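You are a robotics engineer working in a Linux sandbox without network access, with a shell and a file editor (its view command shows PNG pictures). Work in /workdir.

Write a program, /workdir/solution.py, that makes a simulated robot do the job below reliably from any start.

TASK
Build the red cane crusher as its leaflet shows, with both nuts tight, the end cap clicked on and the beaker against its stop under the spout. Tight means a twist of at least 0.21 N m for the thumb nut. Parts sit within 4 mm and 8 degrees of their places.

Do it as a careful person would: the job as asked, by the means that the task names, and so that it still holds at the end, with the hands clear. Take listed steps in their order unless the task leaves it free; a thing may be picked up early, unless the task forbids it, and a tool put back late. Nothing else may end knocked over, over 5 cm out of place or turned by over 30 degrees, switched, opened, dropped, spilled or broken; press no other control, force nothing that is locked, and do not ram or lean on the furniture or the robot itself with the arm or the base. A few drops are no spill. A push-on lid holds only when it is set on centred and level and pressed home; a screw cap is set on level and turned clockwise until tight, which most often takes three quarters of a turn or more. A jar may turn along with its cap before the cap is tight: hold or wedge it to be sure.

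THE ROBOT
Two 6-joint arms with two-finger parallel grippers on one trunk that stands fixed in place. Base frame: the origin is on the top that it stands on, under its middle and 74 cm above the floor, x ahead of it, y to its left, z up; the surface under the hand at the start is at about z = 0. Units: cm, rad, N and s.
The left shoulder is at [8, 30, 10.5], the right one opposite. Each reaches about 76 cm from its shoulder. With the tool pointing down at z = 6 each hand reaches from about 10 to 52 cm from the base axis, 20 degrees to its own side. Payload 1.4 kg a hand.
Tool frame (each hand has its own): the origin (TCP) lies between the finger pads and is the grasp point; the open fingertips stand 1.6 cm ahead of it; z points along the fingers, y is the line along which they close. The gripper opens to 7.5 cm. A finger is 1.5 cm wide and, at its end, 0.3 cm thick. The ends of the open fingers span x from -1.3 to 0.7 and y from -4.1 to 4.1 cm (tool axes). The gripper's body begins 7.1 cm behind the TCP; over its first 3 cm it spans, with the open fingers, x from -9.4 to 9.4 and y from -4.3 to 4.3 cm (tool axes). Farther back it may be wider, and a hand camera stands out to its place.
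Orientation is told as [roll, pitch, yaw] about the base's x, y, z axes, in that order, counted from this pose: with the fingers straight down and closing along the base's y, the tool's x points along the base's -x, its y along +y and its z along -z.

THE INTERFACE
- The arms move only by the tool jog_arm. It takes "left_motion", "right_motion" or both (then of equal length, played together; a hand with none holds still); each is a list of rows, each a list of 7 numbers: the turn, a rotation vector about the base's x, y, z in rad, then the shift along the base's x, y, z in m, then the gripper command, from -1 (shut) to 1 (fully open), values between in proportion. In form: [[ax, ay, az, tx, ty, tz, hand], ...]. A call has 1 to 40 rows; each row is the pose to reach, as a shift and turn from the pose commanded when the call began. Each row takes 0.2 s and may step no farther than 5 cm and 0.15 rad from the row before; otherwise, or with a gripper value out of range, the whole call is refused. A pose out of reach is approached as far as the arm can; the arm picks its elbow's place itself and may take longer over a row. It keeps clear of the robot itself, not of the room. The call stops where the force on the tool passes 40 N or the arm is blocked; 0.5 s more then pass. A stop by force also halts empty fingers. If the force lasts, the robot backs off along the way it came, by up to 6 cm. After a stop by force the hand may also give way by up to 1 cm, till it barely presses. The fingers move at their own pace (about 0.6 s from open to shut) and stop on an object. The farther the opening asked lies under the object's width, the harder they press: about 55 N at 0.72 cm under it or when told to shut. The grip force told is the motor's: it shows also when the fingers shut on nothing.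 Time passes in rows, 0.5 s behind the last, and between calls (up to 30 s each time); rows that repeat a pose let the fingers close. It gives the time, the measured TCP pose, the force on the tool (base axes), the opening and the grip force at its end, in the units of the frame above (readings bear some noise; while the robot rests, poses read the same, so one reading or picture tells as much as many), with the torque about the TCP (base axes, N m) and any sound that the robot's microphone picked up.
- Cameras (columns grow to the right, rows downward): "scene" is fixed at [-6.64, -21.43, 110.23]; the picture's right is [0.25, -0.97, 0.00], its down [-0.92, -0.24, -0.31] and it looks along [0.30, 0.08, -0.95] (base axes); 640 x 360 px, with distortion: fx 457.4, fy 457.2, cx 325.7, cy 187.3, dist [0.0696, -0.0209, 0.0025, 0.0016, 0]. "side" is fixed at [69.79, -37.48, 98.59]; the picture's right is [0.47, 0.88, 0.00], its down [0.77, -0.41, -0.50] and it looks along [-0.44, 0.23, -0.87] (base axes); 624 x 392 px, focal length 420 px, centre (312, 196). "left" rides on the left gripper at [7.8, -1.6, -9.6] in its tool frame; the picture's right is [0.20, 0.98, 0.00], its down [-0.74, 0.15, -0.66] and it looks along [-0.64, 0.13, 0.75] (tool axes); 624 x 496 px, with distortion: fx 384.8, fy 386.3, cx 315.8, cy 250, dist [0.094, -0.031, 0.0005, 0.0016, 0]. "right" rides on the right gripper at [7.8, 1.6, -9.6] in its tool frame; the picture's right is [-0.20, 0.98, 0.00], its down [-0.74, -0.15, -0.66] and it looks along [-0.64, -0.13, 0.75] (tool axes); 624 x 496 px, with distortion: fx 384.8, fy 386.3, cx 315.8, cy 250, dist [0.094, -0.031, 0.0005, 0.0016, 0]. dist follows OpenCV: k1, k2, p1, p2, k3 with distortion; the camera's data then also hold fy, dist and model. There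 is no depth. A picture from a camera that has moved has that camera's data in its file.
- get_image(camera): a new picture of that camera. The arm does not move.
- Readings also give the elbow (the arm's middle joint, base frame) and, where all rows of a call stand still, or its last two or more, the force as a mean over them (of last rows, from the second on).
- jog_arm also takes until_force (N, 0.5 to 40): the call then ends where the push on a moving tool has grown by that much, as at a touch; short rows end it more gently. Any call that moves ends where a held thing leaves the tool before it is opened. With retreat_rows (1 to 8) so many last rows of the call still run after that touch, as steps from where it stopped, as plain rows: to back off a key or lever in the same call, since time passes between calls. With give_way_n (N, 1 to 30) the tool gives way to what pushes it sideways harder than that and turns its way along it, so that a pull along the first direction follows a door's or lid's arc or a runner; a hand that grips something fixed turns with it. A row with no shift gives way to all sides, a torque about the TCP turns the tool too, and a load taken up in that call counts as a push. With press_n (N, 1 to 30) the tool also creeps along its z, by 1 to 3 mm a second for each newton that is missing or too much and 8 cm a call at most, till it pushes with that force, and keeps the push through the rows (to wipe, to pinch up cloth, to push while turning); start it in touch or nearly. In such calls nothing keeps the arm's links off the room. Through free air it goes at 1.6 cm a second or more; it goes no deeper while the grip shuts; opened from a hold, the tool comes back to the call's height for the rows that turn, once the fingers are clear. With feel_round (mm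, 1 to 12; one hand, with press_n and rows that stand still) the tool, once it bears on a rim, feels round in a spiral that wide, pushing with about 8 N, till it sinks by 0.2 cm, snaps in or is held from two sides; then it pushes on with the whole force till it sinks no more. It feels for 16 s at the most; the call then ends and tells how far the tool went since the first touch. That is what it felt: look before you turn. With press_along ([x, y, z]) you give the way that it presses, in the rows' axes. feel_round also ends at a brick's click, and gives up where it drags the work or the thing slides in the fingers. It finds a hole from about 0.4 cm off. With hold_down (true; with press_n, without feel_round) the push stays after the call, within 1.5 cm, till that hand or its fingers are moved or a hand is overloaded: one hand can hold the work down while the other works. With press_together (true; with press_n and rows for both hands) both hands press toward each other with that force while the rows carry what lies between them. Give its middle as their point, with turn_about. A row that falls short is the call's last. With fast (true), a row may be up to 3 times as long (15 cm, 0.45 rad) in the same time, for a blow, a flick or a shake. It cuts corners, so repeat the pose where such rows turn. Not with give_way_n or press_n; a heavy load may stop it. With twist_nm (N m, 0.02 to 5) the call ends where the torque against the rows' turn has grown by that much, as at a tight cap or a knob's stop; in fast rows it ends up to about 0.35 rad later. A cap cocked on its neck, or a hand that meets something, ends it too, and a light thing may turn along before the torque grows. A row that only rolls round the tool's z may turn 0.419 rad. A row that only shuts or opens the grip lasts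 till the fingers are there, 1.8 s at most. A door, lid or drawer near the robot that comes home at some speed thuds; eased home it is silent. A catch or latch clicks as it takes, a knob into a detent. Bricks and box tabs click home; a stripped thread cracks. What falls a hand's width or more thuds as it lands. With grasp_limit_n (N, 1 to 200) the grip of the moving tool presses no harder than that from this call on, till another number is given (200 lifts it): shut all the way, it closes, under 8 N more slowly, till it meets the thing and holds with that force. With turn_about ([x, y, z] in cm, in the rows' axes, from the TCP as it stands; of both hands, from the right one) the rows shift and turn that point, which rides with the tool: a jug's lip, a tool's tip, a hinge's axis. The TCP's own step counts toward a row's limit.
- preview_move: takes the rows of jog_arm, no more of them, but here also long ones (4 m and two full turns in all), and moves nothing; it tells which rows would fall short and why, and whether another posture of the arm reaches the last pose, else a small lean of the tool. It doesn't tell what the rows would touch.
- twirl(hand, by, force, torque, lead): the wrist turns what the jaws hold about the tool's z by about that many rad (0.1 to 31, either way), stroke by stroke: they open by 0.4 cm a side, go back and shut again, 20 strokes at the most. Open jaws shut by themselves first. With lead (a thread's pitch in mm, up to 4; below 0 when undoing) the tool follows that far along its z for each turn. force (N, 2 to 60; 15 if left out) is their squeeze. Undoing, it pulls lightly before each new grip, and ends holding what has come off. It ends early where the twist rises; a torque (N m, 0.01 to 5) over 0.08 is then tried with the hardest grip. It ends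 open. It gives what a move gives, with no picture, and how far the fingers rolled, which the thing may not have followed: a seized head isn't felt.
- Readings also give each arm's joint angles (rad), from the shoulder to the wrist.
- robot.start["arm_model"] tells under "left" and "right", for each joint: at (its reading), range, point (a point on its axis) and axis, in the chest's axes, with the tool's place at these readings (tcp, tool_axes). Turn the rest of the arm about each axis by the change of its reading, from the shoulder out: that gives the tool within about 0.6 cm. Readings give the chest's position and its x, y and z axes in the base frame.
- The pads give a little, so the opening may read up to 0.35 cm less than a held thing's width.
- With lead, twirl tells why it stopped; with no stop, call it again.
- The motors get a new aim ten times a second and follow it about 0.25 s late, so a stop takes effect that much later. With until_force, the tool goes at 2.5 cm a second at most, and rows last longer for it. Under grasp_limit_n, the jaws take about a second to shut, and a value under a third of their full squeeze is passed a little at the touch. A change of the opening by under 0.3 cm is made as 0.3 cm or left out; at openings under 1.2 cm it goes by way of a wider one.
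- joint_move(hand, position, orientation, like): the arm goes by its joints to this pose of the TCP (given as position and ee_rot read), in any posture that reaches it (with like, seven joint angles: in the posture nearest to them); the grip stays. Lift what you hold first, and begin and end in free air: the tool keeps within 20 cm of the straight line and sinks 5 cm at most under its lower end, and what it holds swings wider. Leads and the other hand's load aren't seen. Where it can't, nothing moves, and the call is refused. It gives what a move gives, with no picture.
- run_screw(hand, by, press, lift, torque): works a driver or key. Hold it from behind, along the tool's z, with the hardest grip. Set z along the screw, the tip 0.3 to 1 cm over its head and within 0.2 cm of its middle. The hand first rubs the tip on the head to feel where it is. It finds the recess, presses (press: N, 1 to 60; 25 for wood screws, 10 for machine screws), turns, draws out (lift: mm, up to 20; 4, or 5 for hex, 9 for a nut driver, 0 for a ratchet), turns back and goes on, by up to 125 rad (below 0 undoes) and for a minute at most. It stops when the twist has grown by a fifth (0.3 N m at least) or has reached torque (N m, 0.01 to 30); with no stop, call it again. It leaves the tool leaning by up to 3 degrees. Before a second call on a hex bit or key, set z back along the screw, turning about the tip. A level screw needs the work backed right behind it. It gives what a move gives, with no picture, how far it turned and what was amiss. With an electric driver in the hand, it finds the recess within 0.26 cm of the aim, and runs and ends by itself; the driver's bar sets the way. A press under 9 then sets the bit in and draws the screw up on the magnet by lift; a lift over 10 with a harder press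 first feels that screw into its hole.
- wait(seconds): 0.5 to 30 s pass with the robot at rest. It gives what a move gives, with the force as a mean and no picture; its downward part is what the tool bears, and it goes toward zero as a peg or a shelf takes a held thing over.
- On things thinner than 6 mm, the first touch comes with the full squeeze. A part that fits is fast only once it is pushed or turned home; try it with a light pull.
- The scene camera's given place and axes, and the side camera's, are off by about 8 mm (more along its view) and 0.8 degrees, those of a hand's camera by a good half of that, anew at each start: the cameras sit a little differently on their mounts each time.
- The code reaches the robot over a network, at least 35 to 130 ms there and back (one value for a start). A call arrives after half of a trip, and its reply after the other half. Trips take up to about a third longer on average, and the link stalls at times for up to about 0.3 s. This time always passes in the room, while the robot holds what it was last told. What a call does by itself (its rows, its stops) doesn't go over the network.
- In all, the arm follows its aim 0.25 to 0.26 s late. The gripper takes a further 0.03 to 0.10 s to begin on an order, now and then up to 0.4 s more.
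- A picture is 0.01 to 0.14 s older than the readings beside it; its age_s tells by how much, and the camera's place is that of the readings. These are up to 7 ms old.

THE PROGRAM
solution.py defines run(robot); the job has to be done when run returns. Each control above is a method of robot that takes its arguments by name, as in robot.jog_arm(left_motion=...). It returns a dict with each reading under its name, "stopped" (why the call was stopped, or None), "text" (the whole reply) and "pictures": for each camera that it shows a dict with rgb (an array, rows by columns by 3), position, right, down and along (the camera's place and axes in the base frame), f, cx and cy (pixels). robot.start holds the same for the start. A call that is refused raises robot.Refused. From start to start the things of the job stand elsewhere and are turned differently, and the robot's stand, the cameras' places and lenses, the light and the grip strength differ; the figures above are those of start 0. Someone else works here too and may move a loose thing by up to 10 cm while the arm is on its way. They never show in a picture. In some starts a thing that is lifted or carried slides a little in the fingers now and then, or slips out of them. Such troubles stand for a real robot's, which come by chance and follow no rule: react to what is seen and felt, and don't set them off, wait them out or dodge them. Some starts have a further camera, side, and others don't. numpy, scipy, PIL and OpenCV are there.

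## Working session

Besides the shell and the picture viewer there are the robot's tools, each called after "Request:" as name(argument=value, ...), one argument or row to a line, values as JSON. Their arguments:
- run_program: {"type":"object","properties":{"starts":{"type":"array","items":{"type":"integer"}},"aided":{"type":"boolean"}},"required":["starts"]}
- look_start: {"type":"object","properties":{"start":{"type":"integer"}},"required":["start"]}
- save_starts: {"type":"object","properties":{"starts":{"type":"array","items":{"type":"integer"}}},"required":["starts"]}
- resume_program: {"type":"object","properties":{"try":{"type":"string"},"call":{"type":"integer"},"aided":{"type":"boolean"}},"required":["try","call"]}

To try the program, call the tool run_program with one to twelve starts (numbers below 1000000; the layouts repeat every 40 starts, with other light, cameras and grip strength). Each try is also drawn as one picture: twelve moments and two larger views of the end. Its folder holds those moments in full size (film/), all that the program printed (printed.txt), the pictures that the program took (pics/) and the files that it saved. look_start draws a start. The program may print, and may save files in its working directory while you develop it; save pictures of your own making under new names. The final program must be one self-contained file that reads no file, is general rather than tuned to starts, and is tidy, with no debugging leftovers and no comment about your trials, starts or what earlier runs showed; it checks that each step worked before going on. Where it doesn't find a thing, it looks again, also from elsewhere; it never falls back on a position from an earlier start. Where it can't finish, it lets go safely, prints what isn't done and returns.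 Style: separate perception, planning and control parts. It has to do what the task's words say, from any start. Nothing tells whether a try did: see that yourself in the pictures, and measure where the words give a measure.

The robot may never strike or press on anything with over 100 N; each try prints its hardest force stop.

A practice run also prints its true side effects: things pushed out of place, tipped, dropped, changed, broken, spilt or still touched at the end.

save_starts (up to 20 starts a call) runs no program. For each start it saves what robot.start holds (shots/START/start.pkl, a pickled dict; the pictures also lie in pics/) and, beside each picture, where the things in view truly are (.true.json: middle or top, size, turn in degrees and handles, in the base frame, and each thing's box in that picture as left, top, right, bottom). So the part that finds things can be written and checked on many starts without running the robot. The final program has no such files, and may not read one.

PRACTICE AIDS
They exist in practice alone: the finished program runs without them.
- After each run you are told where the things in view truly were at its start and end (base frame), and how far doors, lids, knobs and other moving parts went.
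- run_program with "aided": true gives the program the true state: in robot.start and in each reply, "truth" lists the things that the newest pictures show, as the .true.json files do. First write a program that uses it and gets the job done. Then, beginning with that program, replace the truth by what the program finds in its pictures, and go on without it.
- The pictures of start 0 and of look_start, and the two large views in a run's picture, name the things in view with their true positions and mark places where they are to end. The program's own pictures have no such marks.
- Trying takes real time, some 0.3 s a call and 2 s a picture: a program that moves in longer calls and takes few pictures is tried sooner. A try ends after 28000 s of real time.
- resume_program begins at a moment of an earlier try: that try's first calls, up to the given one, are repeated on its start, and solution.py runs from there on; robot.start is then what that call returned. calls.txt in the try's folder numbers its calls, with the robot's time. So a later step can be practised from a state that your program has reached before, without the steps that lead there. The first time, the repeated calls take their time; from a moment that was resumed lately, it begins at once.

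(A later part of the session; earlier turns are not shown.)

View /workdir/tmp/a.png

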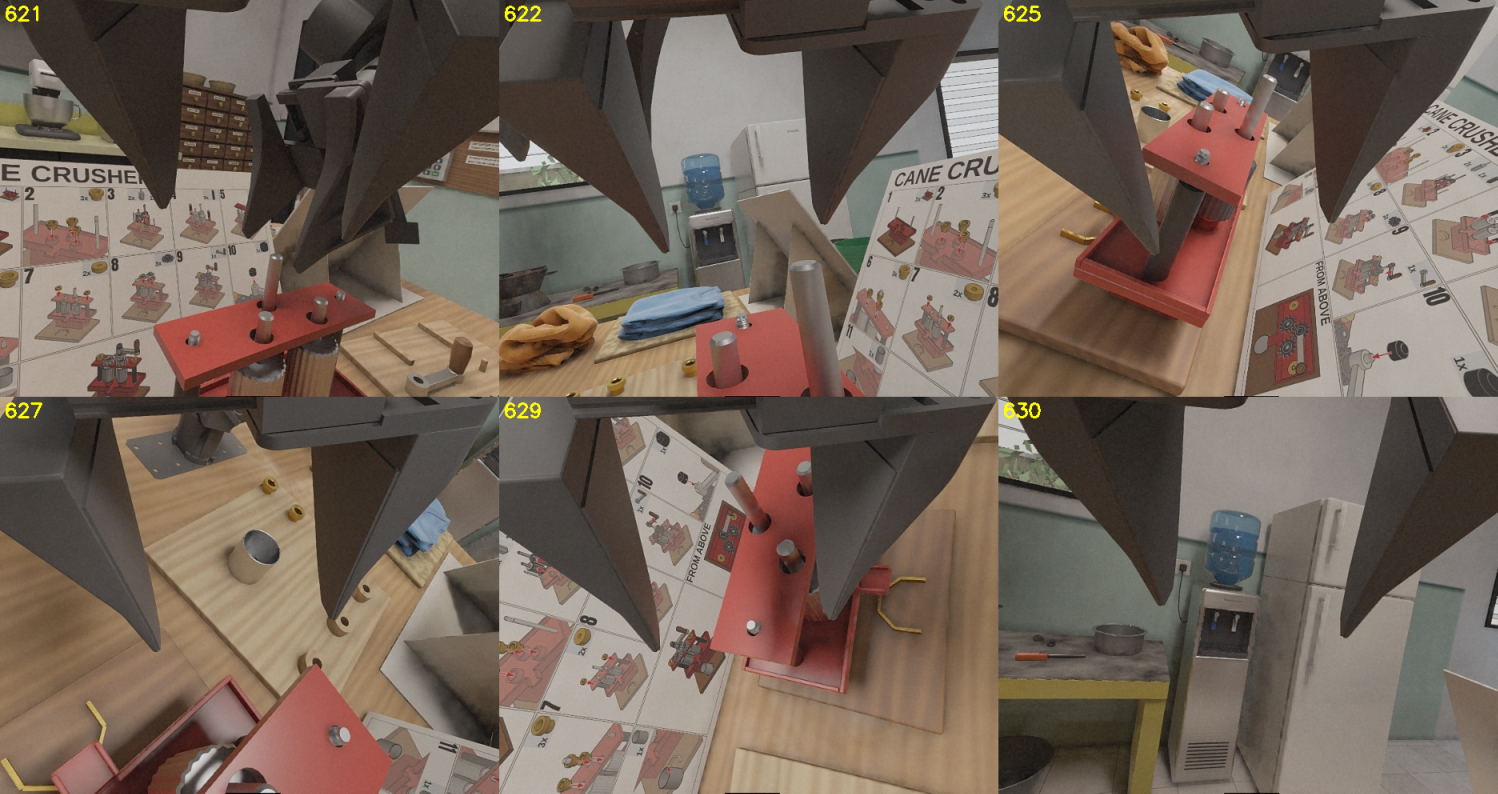

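```bash
cd /workdir; for f in runs/0{3[0-9],42}_start*/log.txt; do awk -v f=$(basename $(dirname $f)) '/^slide/{s=$0} /^VERIFY top plate/{ if (s!="") {print f, s, "|", $0; s=""} }' $f; done | sed -e 's/  */ /g;s/\[ /[/g;s/ \]/]/g;s/VERIFY top plate//' | grep "slide -0.25" | cut -c1-150; grep -n "^SEATS" -B22 -A18 src/c_shape.py
```

```text
036_start46 slide -0.25 0.28 [0.1 -0.04 -0.] [-4.8, 0.6, 11.9] |  0.91 410.06 [-0.08 0.01 0.08] [-0.14 0.02] 0.32
036_start47 slide -0.25 0.38 [0.13 -0.05 0.] [-5.7, 0.1, 17.3] |  0.76 427.43 [-0.01 -0.01 0.91] [0.42 0.63] 0.78
036_start47 slide -0.25 0.03 [0.08 0.04 0.] [-0.3, 0.1, 7.2] |  0.87 416.4 [-0.08 0.01 0.09] [-0.18 -0.08] 0.19
036_start49 slide -0.25 0.09 [0.2 0.06 0.] [-4.6, 0.7, 10.0] |  0.84 437.61 [-0.03 -0.07 0.27] [2.51 -1.85] 0.32
036_start50 slide -0.25 -0.03 [-0.1 -0.05 -0.] [0.5, 0.1, 4.5] |  0.95 369.72 [0.05 0.05 -0.05] [-0.42 -0.25] 0.2
036_start51 slide -0.25 0.34 [-0.12 0.14 -0.] [0.1, -1.9, 9.2] |  0.91 425.32 [-0.07 0.04 -0.03] [-0.26 0.25] -0.21
036_start53 slide -0.25 -0.06 [0.04 0.02 0.] [1.3, 0.7, 0.6] |  0.98 209.4 [0.01 0. -0.] [-0.16 -0.23] 0.1
036_start54 slide -0.25 0.55 [-0.04 0.06 -0.] [0.1, -1.8, 9.1] |  0.9 462.23 [0.04 -0.01 -0.09] [0.4 -0.2] -0.53
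037_start56 slide -0.25 0.91 [-0.04 -0.14 0.] [-2.8, 7.9, 3.9] |  0.57 478.88 [0.06 -0.03 0.59] [-0.02 -0.77] -0.3
037_start56 slide -0.25 0.01 [-0.08 -0.03 -0.] [-0.2, 0.9, 0.9] |  0.93 445.72 [-0.03 -0.05 -0.04] [0.28 0.53] 0.31
037_start57 slide -0.25 0.4 [0.16 -0.01 -0.] [-7.5, 0.5, 12.7] |  0.66 396.71 [-0.08 0.18 -0.02] [-0.15 0.44] 0.21
037_start59 slide -0.25 0.63 [-0.02 0.12 -0.] [-1.2, -6.1, 13.0] |  0.71 423.98 [-0.06 0.11 0.83] [0.06 -0.27] -0.0
037_start59 slide -0.25 0.15 [-0.01 -0. -0.] [1.2, -0.5, 2.2] |  0.88 563.99 [0.08 0.04 0.07] [0.14 -0.08] -0.03
037_start61 slide -0.25 -0.05 [0.02 -0.06 -0.] [0.2, 0.6, 3.2] |  0.89 535.62 [0.08 0.04 0.09] [-0.26 -0.1] 0.26
037_start63 slide -0.25 0.52 [0.1 0.12 0.] [-1.6, 1.5, 2.8] |  0.85 452.8 [0.05 -0.05 0.08] [-0.18 -0.1] -0.29
037_start64 slide -0.25 0.02 [-0.04 0.02 0.] [1.3, 0.8, 7.6] |  0.93 420.96 [0.02 -0.04 0.08] [-0.06 -0.03] 0.13
037_start65 slide -0.25 -0.04 [-0.06 -0. -0.] [-1.5, -0.7, 3.9] |  0.89 647.74 [-0.03 0.01 0.06] [-0.03 0.06] -0.26
037_start66 slide -0.25 0.14 [-0.01 -0.07 0.] [1.4, -0.9, 0.5] |  0.83 460.2 [0.07 0. 0.02] [0.1 0.05] -0.08
039_start60 slide -0.25 0.01 [-0.05 0.09 -0.] [1.0, -1.4, 3.1] |  0.92 401.78 [0.05 -0. 0.07] [-0.04 -0.08] 0.02
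039_start61 slide -0.25 0.09 [-0.08 0.18 -0.] [0.0, -2.4, 3.0] |  0.88 534.8 [-0.08 -0.02 0.] [-0.01 0.89] 0.31
039_start67 slide -0.25 0.22 [0.14 0.04 -0.] [-2.6, -1.8, 8.7] |  0.95 363.73 [-0.1 0.03 0.33] [-2.83 -1.03] 0.26
039_start70 slide -0.25 -0.02 [0.07 -0.03 0.] [2.3, 1.6, 4.2] |  0.88 368.73 [0.02 0.05 0.11] [0.14 0.06] -0.16
039_start74 slide -0.25 0.28 [-0.04 0.03 -0.] [-0.8, -2.5, 11.7] |  0.87 403.94 [-0.05 -0.02 0.04] [-0.11 -0.02] 0.1
039_start77 slide -0.25 0.07 [0. -0.04 -0.] [0.7, 0.2, 0.3] |  0.81 336.7 [0.11 0.09 -0.01] [-0.07 -0.12] -0.36
039_start88 slide -0.25 0.11 [-0.03 0.08 -0.] [1.9, 0.3, 1.7] |  0.85 581.2 [0.01 0.02 0.02] [0.07 0.34] -0.05
039_start91 slide -0.25 0.62 [-0.08 0.02 -0.] [-2.0, -4.1, 15.2] |  0.91 524.79 [0.04 -0.03 0.06] [0.07 -0.18] 0.79
042_start44 slide -0.25 -0.03 [-0.06 -0.06 -0.] [-0.4, 0.2, 9.1] |  0.01 603.78 [-0.01 -0. 1.3] [-1.7 -0.18] 0.08
042_start44 slide -0.25 0.49 [-0.09 0.24 0.] [-0.5, -3.5, 9.6] |  0.82 345.86 [-0.09 -0. 0.12] [-0.04 2.02] -0.11
042_start52 slide -0.25 -0.07 [-0.06 -0.08 -0.] [-1.6, -5.4, 1.5] |  0.88 139.71 [0.14 -0.01 0.09] [-0.02 -0.14] 0.29
042_start58 slide -0.25 0.07 [-0.03 0.14 0.] [-0.7, -1.4, 5.5] |  -0.01 623.64 [0.02 -0.01 -0.32] [-4.82 0.28] 0.0
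042_start58 slide -0.25 0.04 [0.11 0. -0.] [-1.4, 1.0, 1.8] |  0.95 427.64 [0.04 -0.04 0.02] [0.06 -0.11] -0.51
042_start62 slide -0.25 1.16 [-0.1 0.1 0.] [0.0, -0.9, 1.6] |  1.0 340.44 [0.05 -0.08 0.4] [-2.16 -1.04] 0.0
042_start67 slide -0.25 0.29 [0.14 0.07 -0.] [-4.0, -1.2, 17.7] |  0.89 379.8 [-0.16 -0.01 0.78] [0.04 3.08] -0.25
042_start67 slide -0.25 -0.08 [0.07 -0.06 0.] [-1.6, 2.2, 5.9] |  0.94 415.67 [-0.03 0.04 -0.08] [-0.02 -0.05] 0.11
042_start68 slide -0.25 0.25 [0.15 -0.05 0.] [-0.2, -0.8, 4.6] |  0.21 695.85 [-0.06 0.02 -0.28] [4.58 -0.11] 0.36
042_start68 slide -0.25 0.01 [-0.09 -0.03 -0.] [0.6, 0.0, 5.9] |  0.93 451.2 [-0.08 -0.01 0.07] [-0.03 -0.26] -0.56
042_start69 slide -0.25 0.2 [-0. -0.01 0.] [1.0, 0.6, 1.1] |  0.84 416.56 [0.02 0.07 -0.] [0.18 -0.69] -0.27
042_start71 slide -0.25 0.04 [-0.02 0.04 -0.] [-0.1, 0.7, 3.7] |  0.92 392.26 [0.01 0.02 0.05] [0.05 0.1] -0.22
042_start72 slide -0.25 0.0 [0.02 0.05 0.] [-0.4, -1.6, 5.9] |  0.97 395.2 [0. -0.01 0.04] [0.07 -0.16] 0.05
042_start76 slide -0.25 -0.03 [-0.03 0.02 -0.] [-0.4, 1.2, 5.3] |  0.93 409.89 [-0.05 -0.05 0.06] [-0.06 -0.1] -0.12
252-    out: tuple = (0, 0, 1)
253-    droop: float = 0.0
254-
255-    def at(self, turn):
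256-        """The pose of the seated part, turned so far about its axis."""
257-        return pose(self.place, rot_about(Z, turn) @ rot_about(Y, self.droop))
258-
259-    def offset(self, at):
260-        """How far a part's pose lies before the seat, and how far beside its way."""
261-        offset = at[:3, 3] - self.place
262-        return offset @ self.out, norm(np.cross(offset, self.out))
263-
264-
265-ROLL_SEATS = [Seat(kind, (*at, 8.3), (1.5,)) for kind, at in zip((LONG_ROLL, SHORT_ROLL, SHORT_ROLL), SOCKETS[::-1])]
266-
267-
268-def _on_shaft(kind, roll, z, gates=(), drop=0.0, droop=0.0):
269-    top = roll.place[2] + roll.kind.corners[:, 2].max()
270-    return Seat(kind, (*roll.place[:2], z), (top - z, *gates), drop, roll, droop=droop)
271-
272-
273-CRANK_SEAT = _on_shaft(CRANK, ROLL_SEATS[0], 19.9, droop=3.7 * DEG)
274:SEATS = ([Seat(BUSH, (*roll.place[:2], 8.1), (1.1,), 0.45) for roll in ROLL_SEATS] + ROLL_SEATS
275-         + [Seat(SLEEVE, (*at, TRAY_FLOOR), (STUD_TOP - TRAY_FLOOR,)) for at in STUDS]
276-         + [Seat(PLATE, (0, 3.2, 16.3), (6.4, 3.3, 2.3))]
277-         + [_on_shaft(BUSH, roll, 16.0, (1.1,), 0.45) for roll in ROLL_SEATS]
278-         + [Seat(NUT, (*at, PLATE_TOP + THREAD), (STUD_TOP - PLATE_TOP - THREAD,)) for at in STUDS]
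279-         + [_on_shaft(GEAR, roll, 17.7, (1.0,) * (roll.kind is SHORT_ROLL)) for roll in ROLL_SEATS]
280-         + [CRANK_SEAT, _on_shaft(CAP, ROLL_SEATS[0], 21.92),
281-            Seat(BEAKER, (0, -5.6, BASE_TOP + 0.1), (0.9,), out=(0, -0.995, 0.1))])
282-COUNTS = {seat.kind: sum(other.kind is seat.kind for other in SEATS) for seat in SEATS}
```

```bash
cd /workdir; ./tr.sh 042 900 | grep -A1 -E "start(52|62|68|71)" | sed 's/stopped in row [0-9]* ([a-z]* hand): //g; s/; commanded pose is now measured one//g'; ./lg.sh 042_start72 3 4 "^  v0|^miss|^real|^measure|^hold" 140 | head -70
```

```text
-- 042_start52
 1 11: left arm stopped on its way (held thing left tool); 1 15: left arm stopped on its way (held thing left tool); 1 15: left arm stopped on its way (held thing left tool); 1 19: left arm stopped on its way (held thing left tool);
--
-- 042_start62
 1 1: injected; 1 3: injected; 1 8: injected; 1 8: fingers did not get top plate; 1 9: injected; 1 11: bush is not where it was; 1 12: injected; 1 13: thumb nut is not where it was; 1 15: injected; 1 17: injected; 1 18: injected; 1 19: injected;
--
-- 042_start68
 1 8: right arm stopped on its way (held thing left tool); 1 17: no place to set crank down; 1 17: crank has slipped from fingers;
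--
-- 042_start71
 1 1: left arm stopped on its way (held thing left tool); 1 1: bush is not where it was; 1 10: no hand can take bush up; 2 11: bush does not go in; 1 11: bush has slipped from fingers; 1 13: fingers did not get thumb nut; 1 14: gear is not where it was; 1 15: right arm stopped on its way (held thing left tool); 1 18: right arm stopped on its way (right hand out of reach, approached as far as arm can);
LEG 3 long roll left [50.14 44.39 2.14] 105.0 (0, 0, 6.4) True None 9.66
sighted long roll [-0.39 0.16 -0.05] 0.62
sighted long roll [-0.01 0.03 0.04] 0.55
at grasp [-0.05 0.07 0.03]
closed long roll -0.04 54.3
put [0.12 -0.41 0.04]
plan long roll 0.6 2.4
LEG 3 long roll left [42. 23.42 2.19] 67.5 (0, 0, 5.0) False None 3.08
sighted long roll [0.02 -0.81 0.02] 0.4
sighted long roll [0. 0. 0.13] 0.43
at grasp [-0.1 0.05 -0.23]
closed long roll -0.08 57.1
side view 0.98 0
off [0. -0.08 3.15] tilt [0.61 -1.59] yaw 100.99
to go [3.17 3.15 3.13 3.14]
peck 1.5 1.13 [0.43 -0.18 -0.] [1.1, 0.7, -1.6] 4.2
off [-0.69 0.15 1.23] tilt [1.63 -1.5] yaw 101.76
to go [1.25 1.24 1.2 1.21]
off [-0.61 0.1 1.76] tilt [1.43 -1.5] yaw 102.06
to go [1.78 1.77 1.73 1.74]
peck 1.5 0.78 [-0.16 0.05 0.] [1.7, 2.4, -1.2] 4.2
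off [0.19 -0.24 0.84] tilt [-0.67 0.9] yaw 102.17
to go [0.83 0.84 0.85 0.85]
slide -0.25 0.69 [-0.04 -0.55 -0.] [-2.3, 5.7, 6.4]
VERIFY long roll 0.22 310.53 [0.1 -0.17 0.75] [-0.69 0.86] 101.4
VERIFY long roll -0.02 566.07 [-0.13 -0.21 0.94] [0.71 -0.05] 101.41
inspect [22.34 6.73 2.8] 6 0 None -inf 0.0
inspect [24.5 2.29 2.5] 16 6 long roll 174.83 0.89
inspect [30.77 21.43 2.5] 19 3 long roll 387.37 1.26
ok long roll [26.77 22.51 2.12] 387 1.26 90
TROUBLE the long roll has fallen from its seat
plan long roll 2.2 3.1
LEG 3 long roll left [26.77 22.51 2.12] 60.0 (0, 0, 6.4) False None 5.31
sighted long roll [-0.22 0.02 0.01] 0.78
sighted long roll [0.01 -0.11 0.25] 0.9
at grasp [-0.06 -0.03 -0.19]
closed long roll 0.0 57.7
side view 0.86 61
off [-0.2 -0.27 3.3] tilt [0.38 1.06] yaw -172.36
to go [3.31 3.31 3.29 3.29]
peck 1.5 0.86 [-0.06 0.09 0.] [-0.9, 0.4, -4.2] 4.28
slide -0.25 0.16 [-0.07 -0.25 -0.] [-2.2, 1.8, 0.0]
VERIFY long roll 0.78 291.25 [-0.11 -0.01 0.21] [-0.08 -0.25] -172.39
== checkpoint 345 s04 t=796 cpu=139
plan short roll 0.3 2.0
```

```bash
cd /workdir; for f in runs/0{3[0-9],42}_start*/log.txt; do awk -v f=$(basename $(dirname $f)) '/^LEG/{s="";k=$2} /^slide/{s=$0} /^VERIFY/{ if (s!="") {print f, k, s, "|", $0; s=""} }' $f; done | sed -e 's/  */ /g;s/\[ /[/g;s/ \]/]/g;s/VERIFY//' > tmp/slides.txt; python3 - <<'EOF'
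import re,numpy as np
rows=[]
for l in open('/workdir/tmp/slides.txt'):
    a,b=l.split('|');t=a.split();k=int(t[1]);n=[float(x) for x in re.findall(r'-?\d+\.?\d*',' '.join(t[3:]))];v=[float(x) for x in re.findall(r'-?\d+\.?\d*',b)]
    rows.append((t[0],k,n[1]-n[0]-.25,np.hypot(n[2],n[3]),n[7],v[0],v[4]))
for name,ks in(('bush',(0,1,2)),('roll',(3,4,5)),('sleeve',(6,7)),('ubush',(9,10,11)),('nut',(12,13)),('gear',(14,15,16)),('crank',(17,)),('beaker',(19,))):
    R=[r for r in rows if r[1] in ks];print(name,len(R))
    for r in R:
        if r[2]>.45 or r[5]<.42 or r[6]>.33: print('   %s %d rest %.2f lat %.2f fz %.0f | fit %.2f z %.2f'%r)
EOF
```

```text
bush 102
roll 103
   042_start72 3 rest 0.69 lat 0.55 fz 6 | fit 0.22 z 0.75
sleeve 68
ubush 93
   039_start67 9 rest 0.19 lat 0.15 fz 8 | fit 0.60 z 0.57
nut 60
gear 92
   037_start57 16 rest 0.52 lat 0.37 fz 16 | fit 0.60 z 0.13
   042_start58 15 rest 0.49 lat 0.25 fz 19 | fit 0.25 z 0.74
   042_start76 16 rest 0.54 lat 0.38 fz 19 | fit 0.17 z 0.63
crank 31
   036_start50 17 rest 0.60 lat 0.24 fz 9 | fit 0.40 z 0.96
beaker 30
```

```bash
cd /workdir; ./lg.sh 042_start62 8 9 "^  v0|^miss|^real|^hold|^off|^to go|^measure .*held" 150 | tail -32; for f in runs/0{2[5-9],3[0-9],42}_start*/log.txt; do awk -v f=$(basename $(dirname $f)) '/^measure/{m=gsub(/\//,"/")} /^VERIFY top plate/{ if (m==3) print f, $0 }' $f; done | sed -e 's/  */ /g;s/\[ /[/g;s/ \]/]/g;s/VERIFY top plate//'
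```

```text
side view 0.0 0
peck 6.4 5.13 [0.04 -0.01 0.] [0.2, -0.3, 0.0] 5.98
slide 3.8 3.23 [-0.02 -0.04 -0.] [0.7, 0.6, -0.4]
peck 3.3 2.12 [0.01 -0.05 -0.] [0.0, 1.4, -0.3] 5.98
slide 2.8 2.3 [0.13 -0.04 -0.] [-1.1, -1.1, -2.9]
peck 2.3 1.19 [0.13 -0.02 0.] [0.8, 0.9, -0.3] 5.98
slide -0.25 1.16 [-0.1 0.1 0.] [0.0, -0.9, 1.6]
TROUBLE injected
measure l 0.44/992 l 0.58/755 bias [-0.25 -0.1 -0.35 -0.06 -0.13 -0.01] [-0.13 -0.43 -0.14 0.02 -0.14 -0.14]
measure l 1.00/124 l 0.71/947 l 0.87/109 bias [0.16 -0.15 -0.16 0. -0.21 0.08] [-0.19 -0.08 -0.36 -0.08 0.03 -0.01] [-0.21 -0.01 0.09 -0.11 -0.13 -0.0
VERIFY top plate 1.0 340.44 [0.05 -0.08 0.4] [-2.16 -1.04] 0.0
measure l 0.93/104 r 0.00/0 bias [-0.05 0.05 0.07 -0.07 -0.06 0.04] [0. 0. 0. 0. 0. 0.]
VERIFY top plate 1.02 81.66 [0.14 -0.07 0.5] [-2.23 -1.29] 0.04
measure l 0.67/913 l 0.63/569 bias [-0.08 0.01 -0.51 -0.02 -0.06 -0.03] [-0.12 -0.42 -0.11 0.07 -0.23 -0.09]
measure l 0.62/881 l 0.86/116 l 0.53/523 bias [-0.23 0.02 -0.02 -0.01 0.11 0.07] [-0.24 -0.2 -0.19 -0.02 -0.01 0.03] [-0.06 0.53 -0.08 0.08 -0.14 0.15
VERIFY top plate 0.91 423.99 [0.08 -0.04 0.48] [-2.39 -1.07] -0.03
LEG 8 top plate right [23.25 28.93 17.18] 75.0 (-3, 0, 0.4) False None 7.62
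sighted top plate [0.73 -0.4 -0.2] 0.76
sighted top plate [0.08 -0.08 -0.] 0.34
at grasp [-0.12 -0.05 -0.5]
closed top plate -1.04 0.2
TROUBLE the fingers did not get the top plate
measure l 0.46/1035 l 0.56/645 bias [-0.3 0.15 -0.16 -0.03 0.12 0.12] [-0.18 -0.45 0.02 -0.02 -0.23 -0.17]
TRUE UP left [-0.05 -0.1 -0. 0.1 0.03 0.22]
measure l 0.80/150 l 0.67/979 l 0.44/243 bias [0.08 -0.07 -0.32 -0.02 -0.04 0.1] [-0.2 -0.1 -0.02 -0.06 0.1 0.01] [-0.43 0.33 0.3 0.14 -0.09 0.23]
VERIFY top plate 0.66 457.34 [0.05 -0.02 0.22] [-0.82 -0.43] 0.18
measure l 0.79/280 r 0.00/0 bias [-0.38 0.55 0.01 -0.05 -0.07 -0.19] [0. 0. 0. 0. 0. 0.]
VERIFY top plate 1.02 136.51 [0.01 0.01 0.12] [-2.1 -1.47] -0.14
== checkpoint 461 s09 t=1024 cpu=128
plan bush 1.4 6.5
plan bush 1.4 6.5
plan bush 0.8 12.7
026_start4  0.5 604.3 [-0.01 -0.03 0.11] [0.27 -0.01] -0.74
027_start20  0.79 662.5 [0.07 -0.15 0.85] [-0.38 -0.32] -0.07
028_start36  0.19 792.17 [0.01 -0.07 1.36] [-1.24 -0.13] -2.08
036_start47  0.76 499.36 [-0.16 -0.02 0.77] [-0.17 1.06] 0.73
037_start56  0.87 607.05 [0.08 0. 0.75] [0.71 3.36] -0.35
037_start59  0.75 557.04 [-0.03 -0.02 0.98] [0.73 -0.13] -0.26
042_start44  0.01 603.78 [-0.01 -0. 1.3] [-1.7 -0.18] 0.08
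042_start44  0.85 536.88 [-0.08 0.02 0.82] [0.44 1.66] -0.22
042_start44  0.63 562.17 [-0.07 0.06 1.05] [-1.9 0.41] -0.25
042_start58  -0.01 623.64 [0.02 -0.01 -0.32] [-4.82 0.28] 0.0
042_start58  0.02 511.27 [-0.05 0. -0.22] [1.56 0.12] 0.28
042_start62  1.0 340.44 [0.05 -0.08 0.4] [-2.16 -1.04] 0.0
042_start62  0.91 423.99 [0.08 -0.04 0.48] [-2.39 -1.07] -0.03
042_start62  0.66 457.34 [0.05 -0.02 0.22] [-0.82 -0.43] 0.18
042_start67  0.86 533.72 [-0.06 0. 0.67] [-0.03 2.84] -0.31
042_start68  0.21 695.85 [-0.06 0.02 -0.28] [4.58 -0.11] 0.36
```

```bash
cd /workdir; cat > tmp/ed1.py <<'EOF'
exec(open('/workdir/dev/sub.py').read())
sub('k_','''            if seat.kind is CAP and not self.drive.snapped():
                self.press()
        except''','''            if seat.kind is CAP and not self.drive.snapped():
                self.press()
            elif seat.kind is PLATE:
                self.settle()
            elif seat.kind in ROLLS and self.offset()[0] > 0.5:
                raise Trouble(f"the {seat.kind.name} does not sink into its bush")
        except''')
sub('k_','''    def press(self):
''','''    def settle(self):
        """Lifts the plate and lowers it again, a few times at most, while it hangs on the studs above the sleeves."""
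        for misses in range(4):
            if self.measure(0.0) < 0.42:
                return
            self.peck(0.8, 1.1, 0 * Z)
            self.peck(0.8, -0.25, 0.1 * (misses > 0) * heading(2.5 * misses) - 0.7 * self.offset()[1])
            log("settle", *self.offset(), self.drive.readings[self.hand + "_ft_force"])

    def press(self):
''')
sub('l_','''        at = find_in_seat(scene, part, [self.picture(hand) for hand in HANDS])
        if at is None or''','''        at = None if part.kind is PLATE else find_in_seat(scene, part, [self.picture(hand) for hand in HANDS])
        if at is None or''')
sub('g_','''    along, across = seat.offset(at)
    return along < 0.33''','''    along, across = seat.offset(at)
    if seat.kind is PLATE:
        along += abs(STUDS[0][0] * at[2, 0]) - 0.15
    return along < 0.33''')
EOF
python3 tmp/ed1.py; python3 dev/final.py; grep -n "^STUDS" src/*.py; ./lg.sh 042_start71 10 12 "^  v0|^miss|^real|^measure|^hold|^to go|^sighted" 130 | head -90
```

```text
3438 lines
src/c_shape.py:135:STUDS = ((-8.2, 3.2), (8.2, 3.2))
LEG 10 bush right [15.89 14.53 1.25] 90.0 (0, 0, 1.4) False None 5.41
at grasp [-0.07 -0.04 -0.06]
closed bush -0.29 56.5
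side view 0.8 73
off [0.12 0.06 5.07] tilt [-0.58 -1.56] yaw 156.61
peck 3.6 2.94 [0.02 0.05 -0.] [0.2, -0.3, 1.9] 2.21
slide 1.6 1.65 [-0.01 0.04 -0.] [-0.5, -0.7, 2.1]
peck 1.1 0.41 [-0.06 0.1 -0.] [0.0, -0.8, 1.4] 2.21
slide 0.2 0.4 [0.07 0.11 -0.] [0.8, 1.8, 2.2]
VERIFY bush 0.62 74.43 [-0.08 -0. 0.13] [-0.48 -0.26] 156.6
== checkpoint 514 s11 t=1074 cpu=165
TROUBLE no hand can take the bush up
VERIFY bush 0.31 187.48 [-0.02 -0.08 -0.03] [-0.52 -1.08] -0.03
inspect [16.11 29.54 1.2] 3 3 bush 155.23 0.97
ok bush [16.34 29.58 1.11] 155 0.97 72
LEG 11 bush left [16.34 29.58 1.11] -80.01 [0. 0. 0.85] False None 37.5
at grasp [0.12 0.52 -0.74]
closed bush -1.03 56.9
put [-0.02 -0.02 -0.19]
plan bush 0.7 5.0
LEG 11 bush right [14. 9.83 1.15] 82.5 (0, 0, 1.4) False None 5.7
at grasp [-0.08 -0.04 -0.04]
closed bush -0.14 47.4
side view 0.69 9
off [-0.09 0.27 5.49] tilt [0.79 0.79] yaw 66.97
peck 3.6 3.37 [0.2 0.28 -0.] [-0.3, 0.2, 3.6] 2.34
off [0.32 -0.02 4.01] tilt [-1.65 3.21] yaw 66.7
peck 3.6 3.23 [0.15 0.09 -0.] [-1.0, -0.4, 1.0] 2.32
off [0.25 0.23 3.59] tilt [-1.63 -2.16] yaw 66.56
off [0.28 0.27 3.81] tilt [-1.52 -3.32] yaw 66.15
peck 3.6 3.41 [0.09 0.1 -0.] [0.6, 1.8, 3.4] 2.32
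off [0.28 0.08 3.97] tilt [-2.7 2.18] yaw 65.48
peck 3.6 3.19 [0.24 0.08 -0.] [0.5, 2.0, 2.6] 2.32
off [0.24 0.28 3.58] tilt [-2.68 -3.69] yaw 65.91
off [0.43 0.29 4.01] tilt [-3.21 -4.44] yaw 65.69
peck 3.6 3.41 [0.23 0.31 -0.] [0.5, 0.7, 4.2] 2.28
off [0.27 0.22 3.93] tilt [-3.95 -0.58] yaw 64.97
peck 3.6 3.22 [0.05 -0.01 0.] [0.3, -0.1, 1.7] 2.28
off [0.26 0.32 3.63] tilt [-1.81 -1.] yaw 64.54
off [0.35 0.2 4.2] tilt [-2.77 -1.28] yaw 64.44
peck 3.6 3.46 [0.31 0.33 -0.] [0.8, 0.0, 3.6] 2.28
 in fitting: the bush does not go in
TROUBLE the bush does not go in
side view 0.77 71
off [-0.3 -0.04 5.27] tilt [-0.27 -1.37] yaw 18.76
peck 3.6 4.12 [0.27 0.31 -0.] [-0.1, 0.2, 5.0] 2.28
off [0.44 0.12 4.38] tilt [-2.19 -2.56] yaw 17.45
peck 3.6 3.5 [0.26 0.03 0.] [-0.8, 0.1, 4.4] 2.28
off [0.38 -0.08 4.16] tilt [-2.56 -2.74] yaw 15.67
peck 3.6 4.22 [0.11 0.17 -0.] [-1.4, 0.6, 6.1] 2.28
off [0.44 0.27 4.6] tilt [-4.08 -3.7] yaw 13.55
peck 3.6 3.53 [0.37 0.02 0.] [0.8, 0.4, 5.4] 2.28
off [0.58 -0.16 3.94] tilt [-2.29 -1.14] yaw 12.15
peck 3.6 4.25 [0.25 0.33 -0.] [-2.3, -2.0, 8.3] 2.28
off [0.44 0.29 4.54] tilt [-3.3 -3.17] yaw 9.37
peck 3.6 4.16 [0.37 0.09 0.] [-1.0, -1.2, 7.6] 2.28
off [0.45 0.08 4.51] tilt [-2.47 -2.57] yaw 6.71
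peck 3.6 4.23 [0.55 0.2 0.] [-1.1, -1.1, 7.9] 2.28
 in fitting: the bush does not go in
TROUBLE the bush does not go in
 ! 660 jog_arm [('stopped', 'stopped in row 20 (right hand): the held thing left the tool; the commanded pose is now the measured 
TROUBLE the bush has slipped from the fingers
VERIFY bush 0.33 137.54 [-0.13 -0.18 -0.42] [-0.31 -0.07] -0.02
inspect [24.68 -37.7 2.38] 3 3 bush -5.5 0.34
inspect [29.15 -37.85 2.3] 9 3 bush 130.55 0.9
ok bush [29.2 -37.87 2.43] 131 0.9 90
plan bush 2.9 4.8
LEG 11 bush right [29.2 -37.87 2.43] 60.0 (0, 0, 1.4) False None 7.77
at grasp [0.03 0. 0.02]
closed bush -0.3 56.9
side view 0.73 5
off [0.05 -0.05 5.2] tilt [0.15 -0.62] yaw 112.42
peck 3.6 2.93 [0.04 -0. 0.] [-0.1, 1.5, 1.3] 2.2
slide 1.6 1.58 [0.03 -0.01 0.] [-0.4, 1.4, 1.2]
peck 1.1 0.36 [0.02 0.01 0.] [-0.1, 0.9, 1.4] 2.2
slide 0.2 0.26 [0.02 0.01 0.] [1.1, 0.5, 0.8]
VERIFY bush 0.65 131.35 [0.03 0.02 0.24] [0.24 0.23] 112.24
== checkpoint 715 s12 t=1448 cpu=199
plan thumb nut 7.0 5.7
plan thumb nut 0.6 1.0
```

```bash
cd /workdir; ./mk.sh tmp/e5.py; cp -r src bak/src_ctx18c
```

```text
(no output)
```

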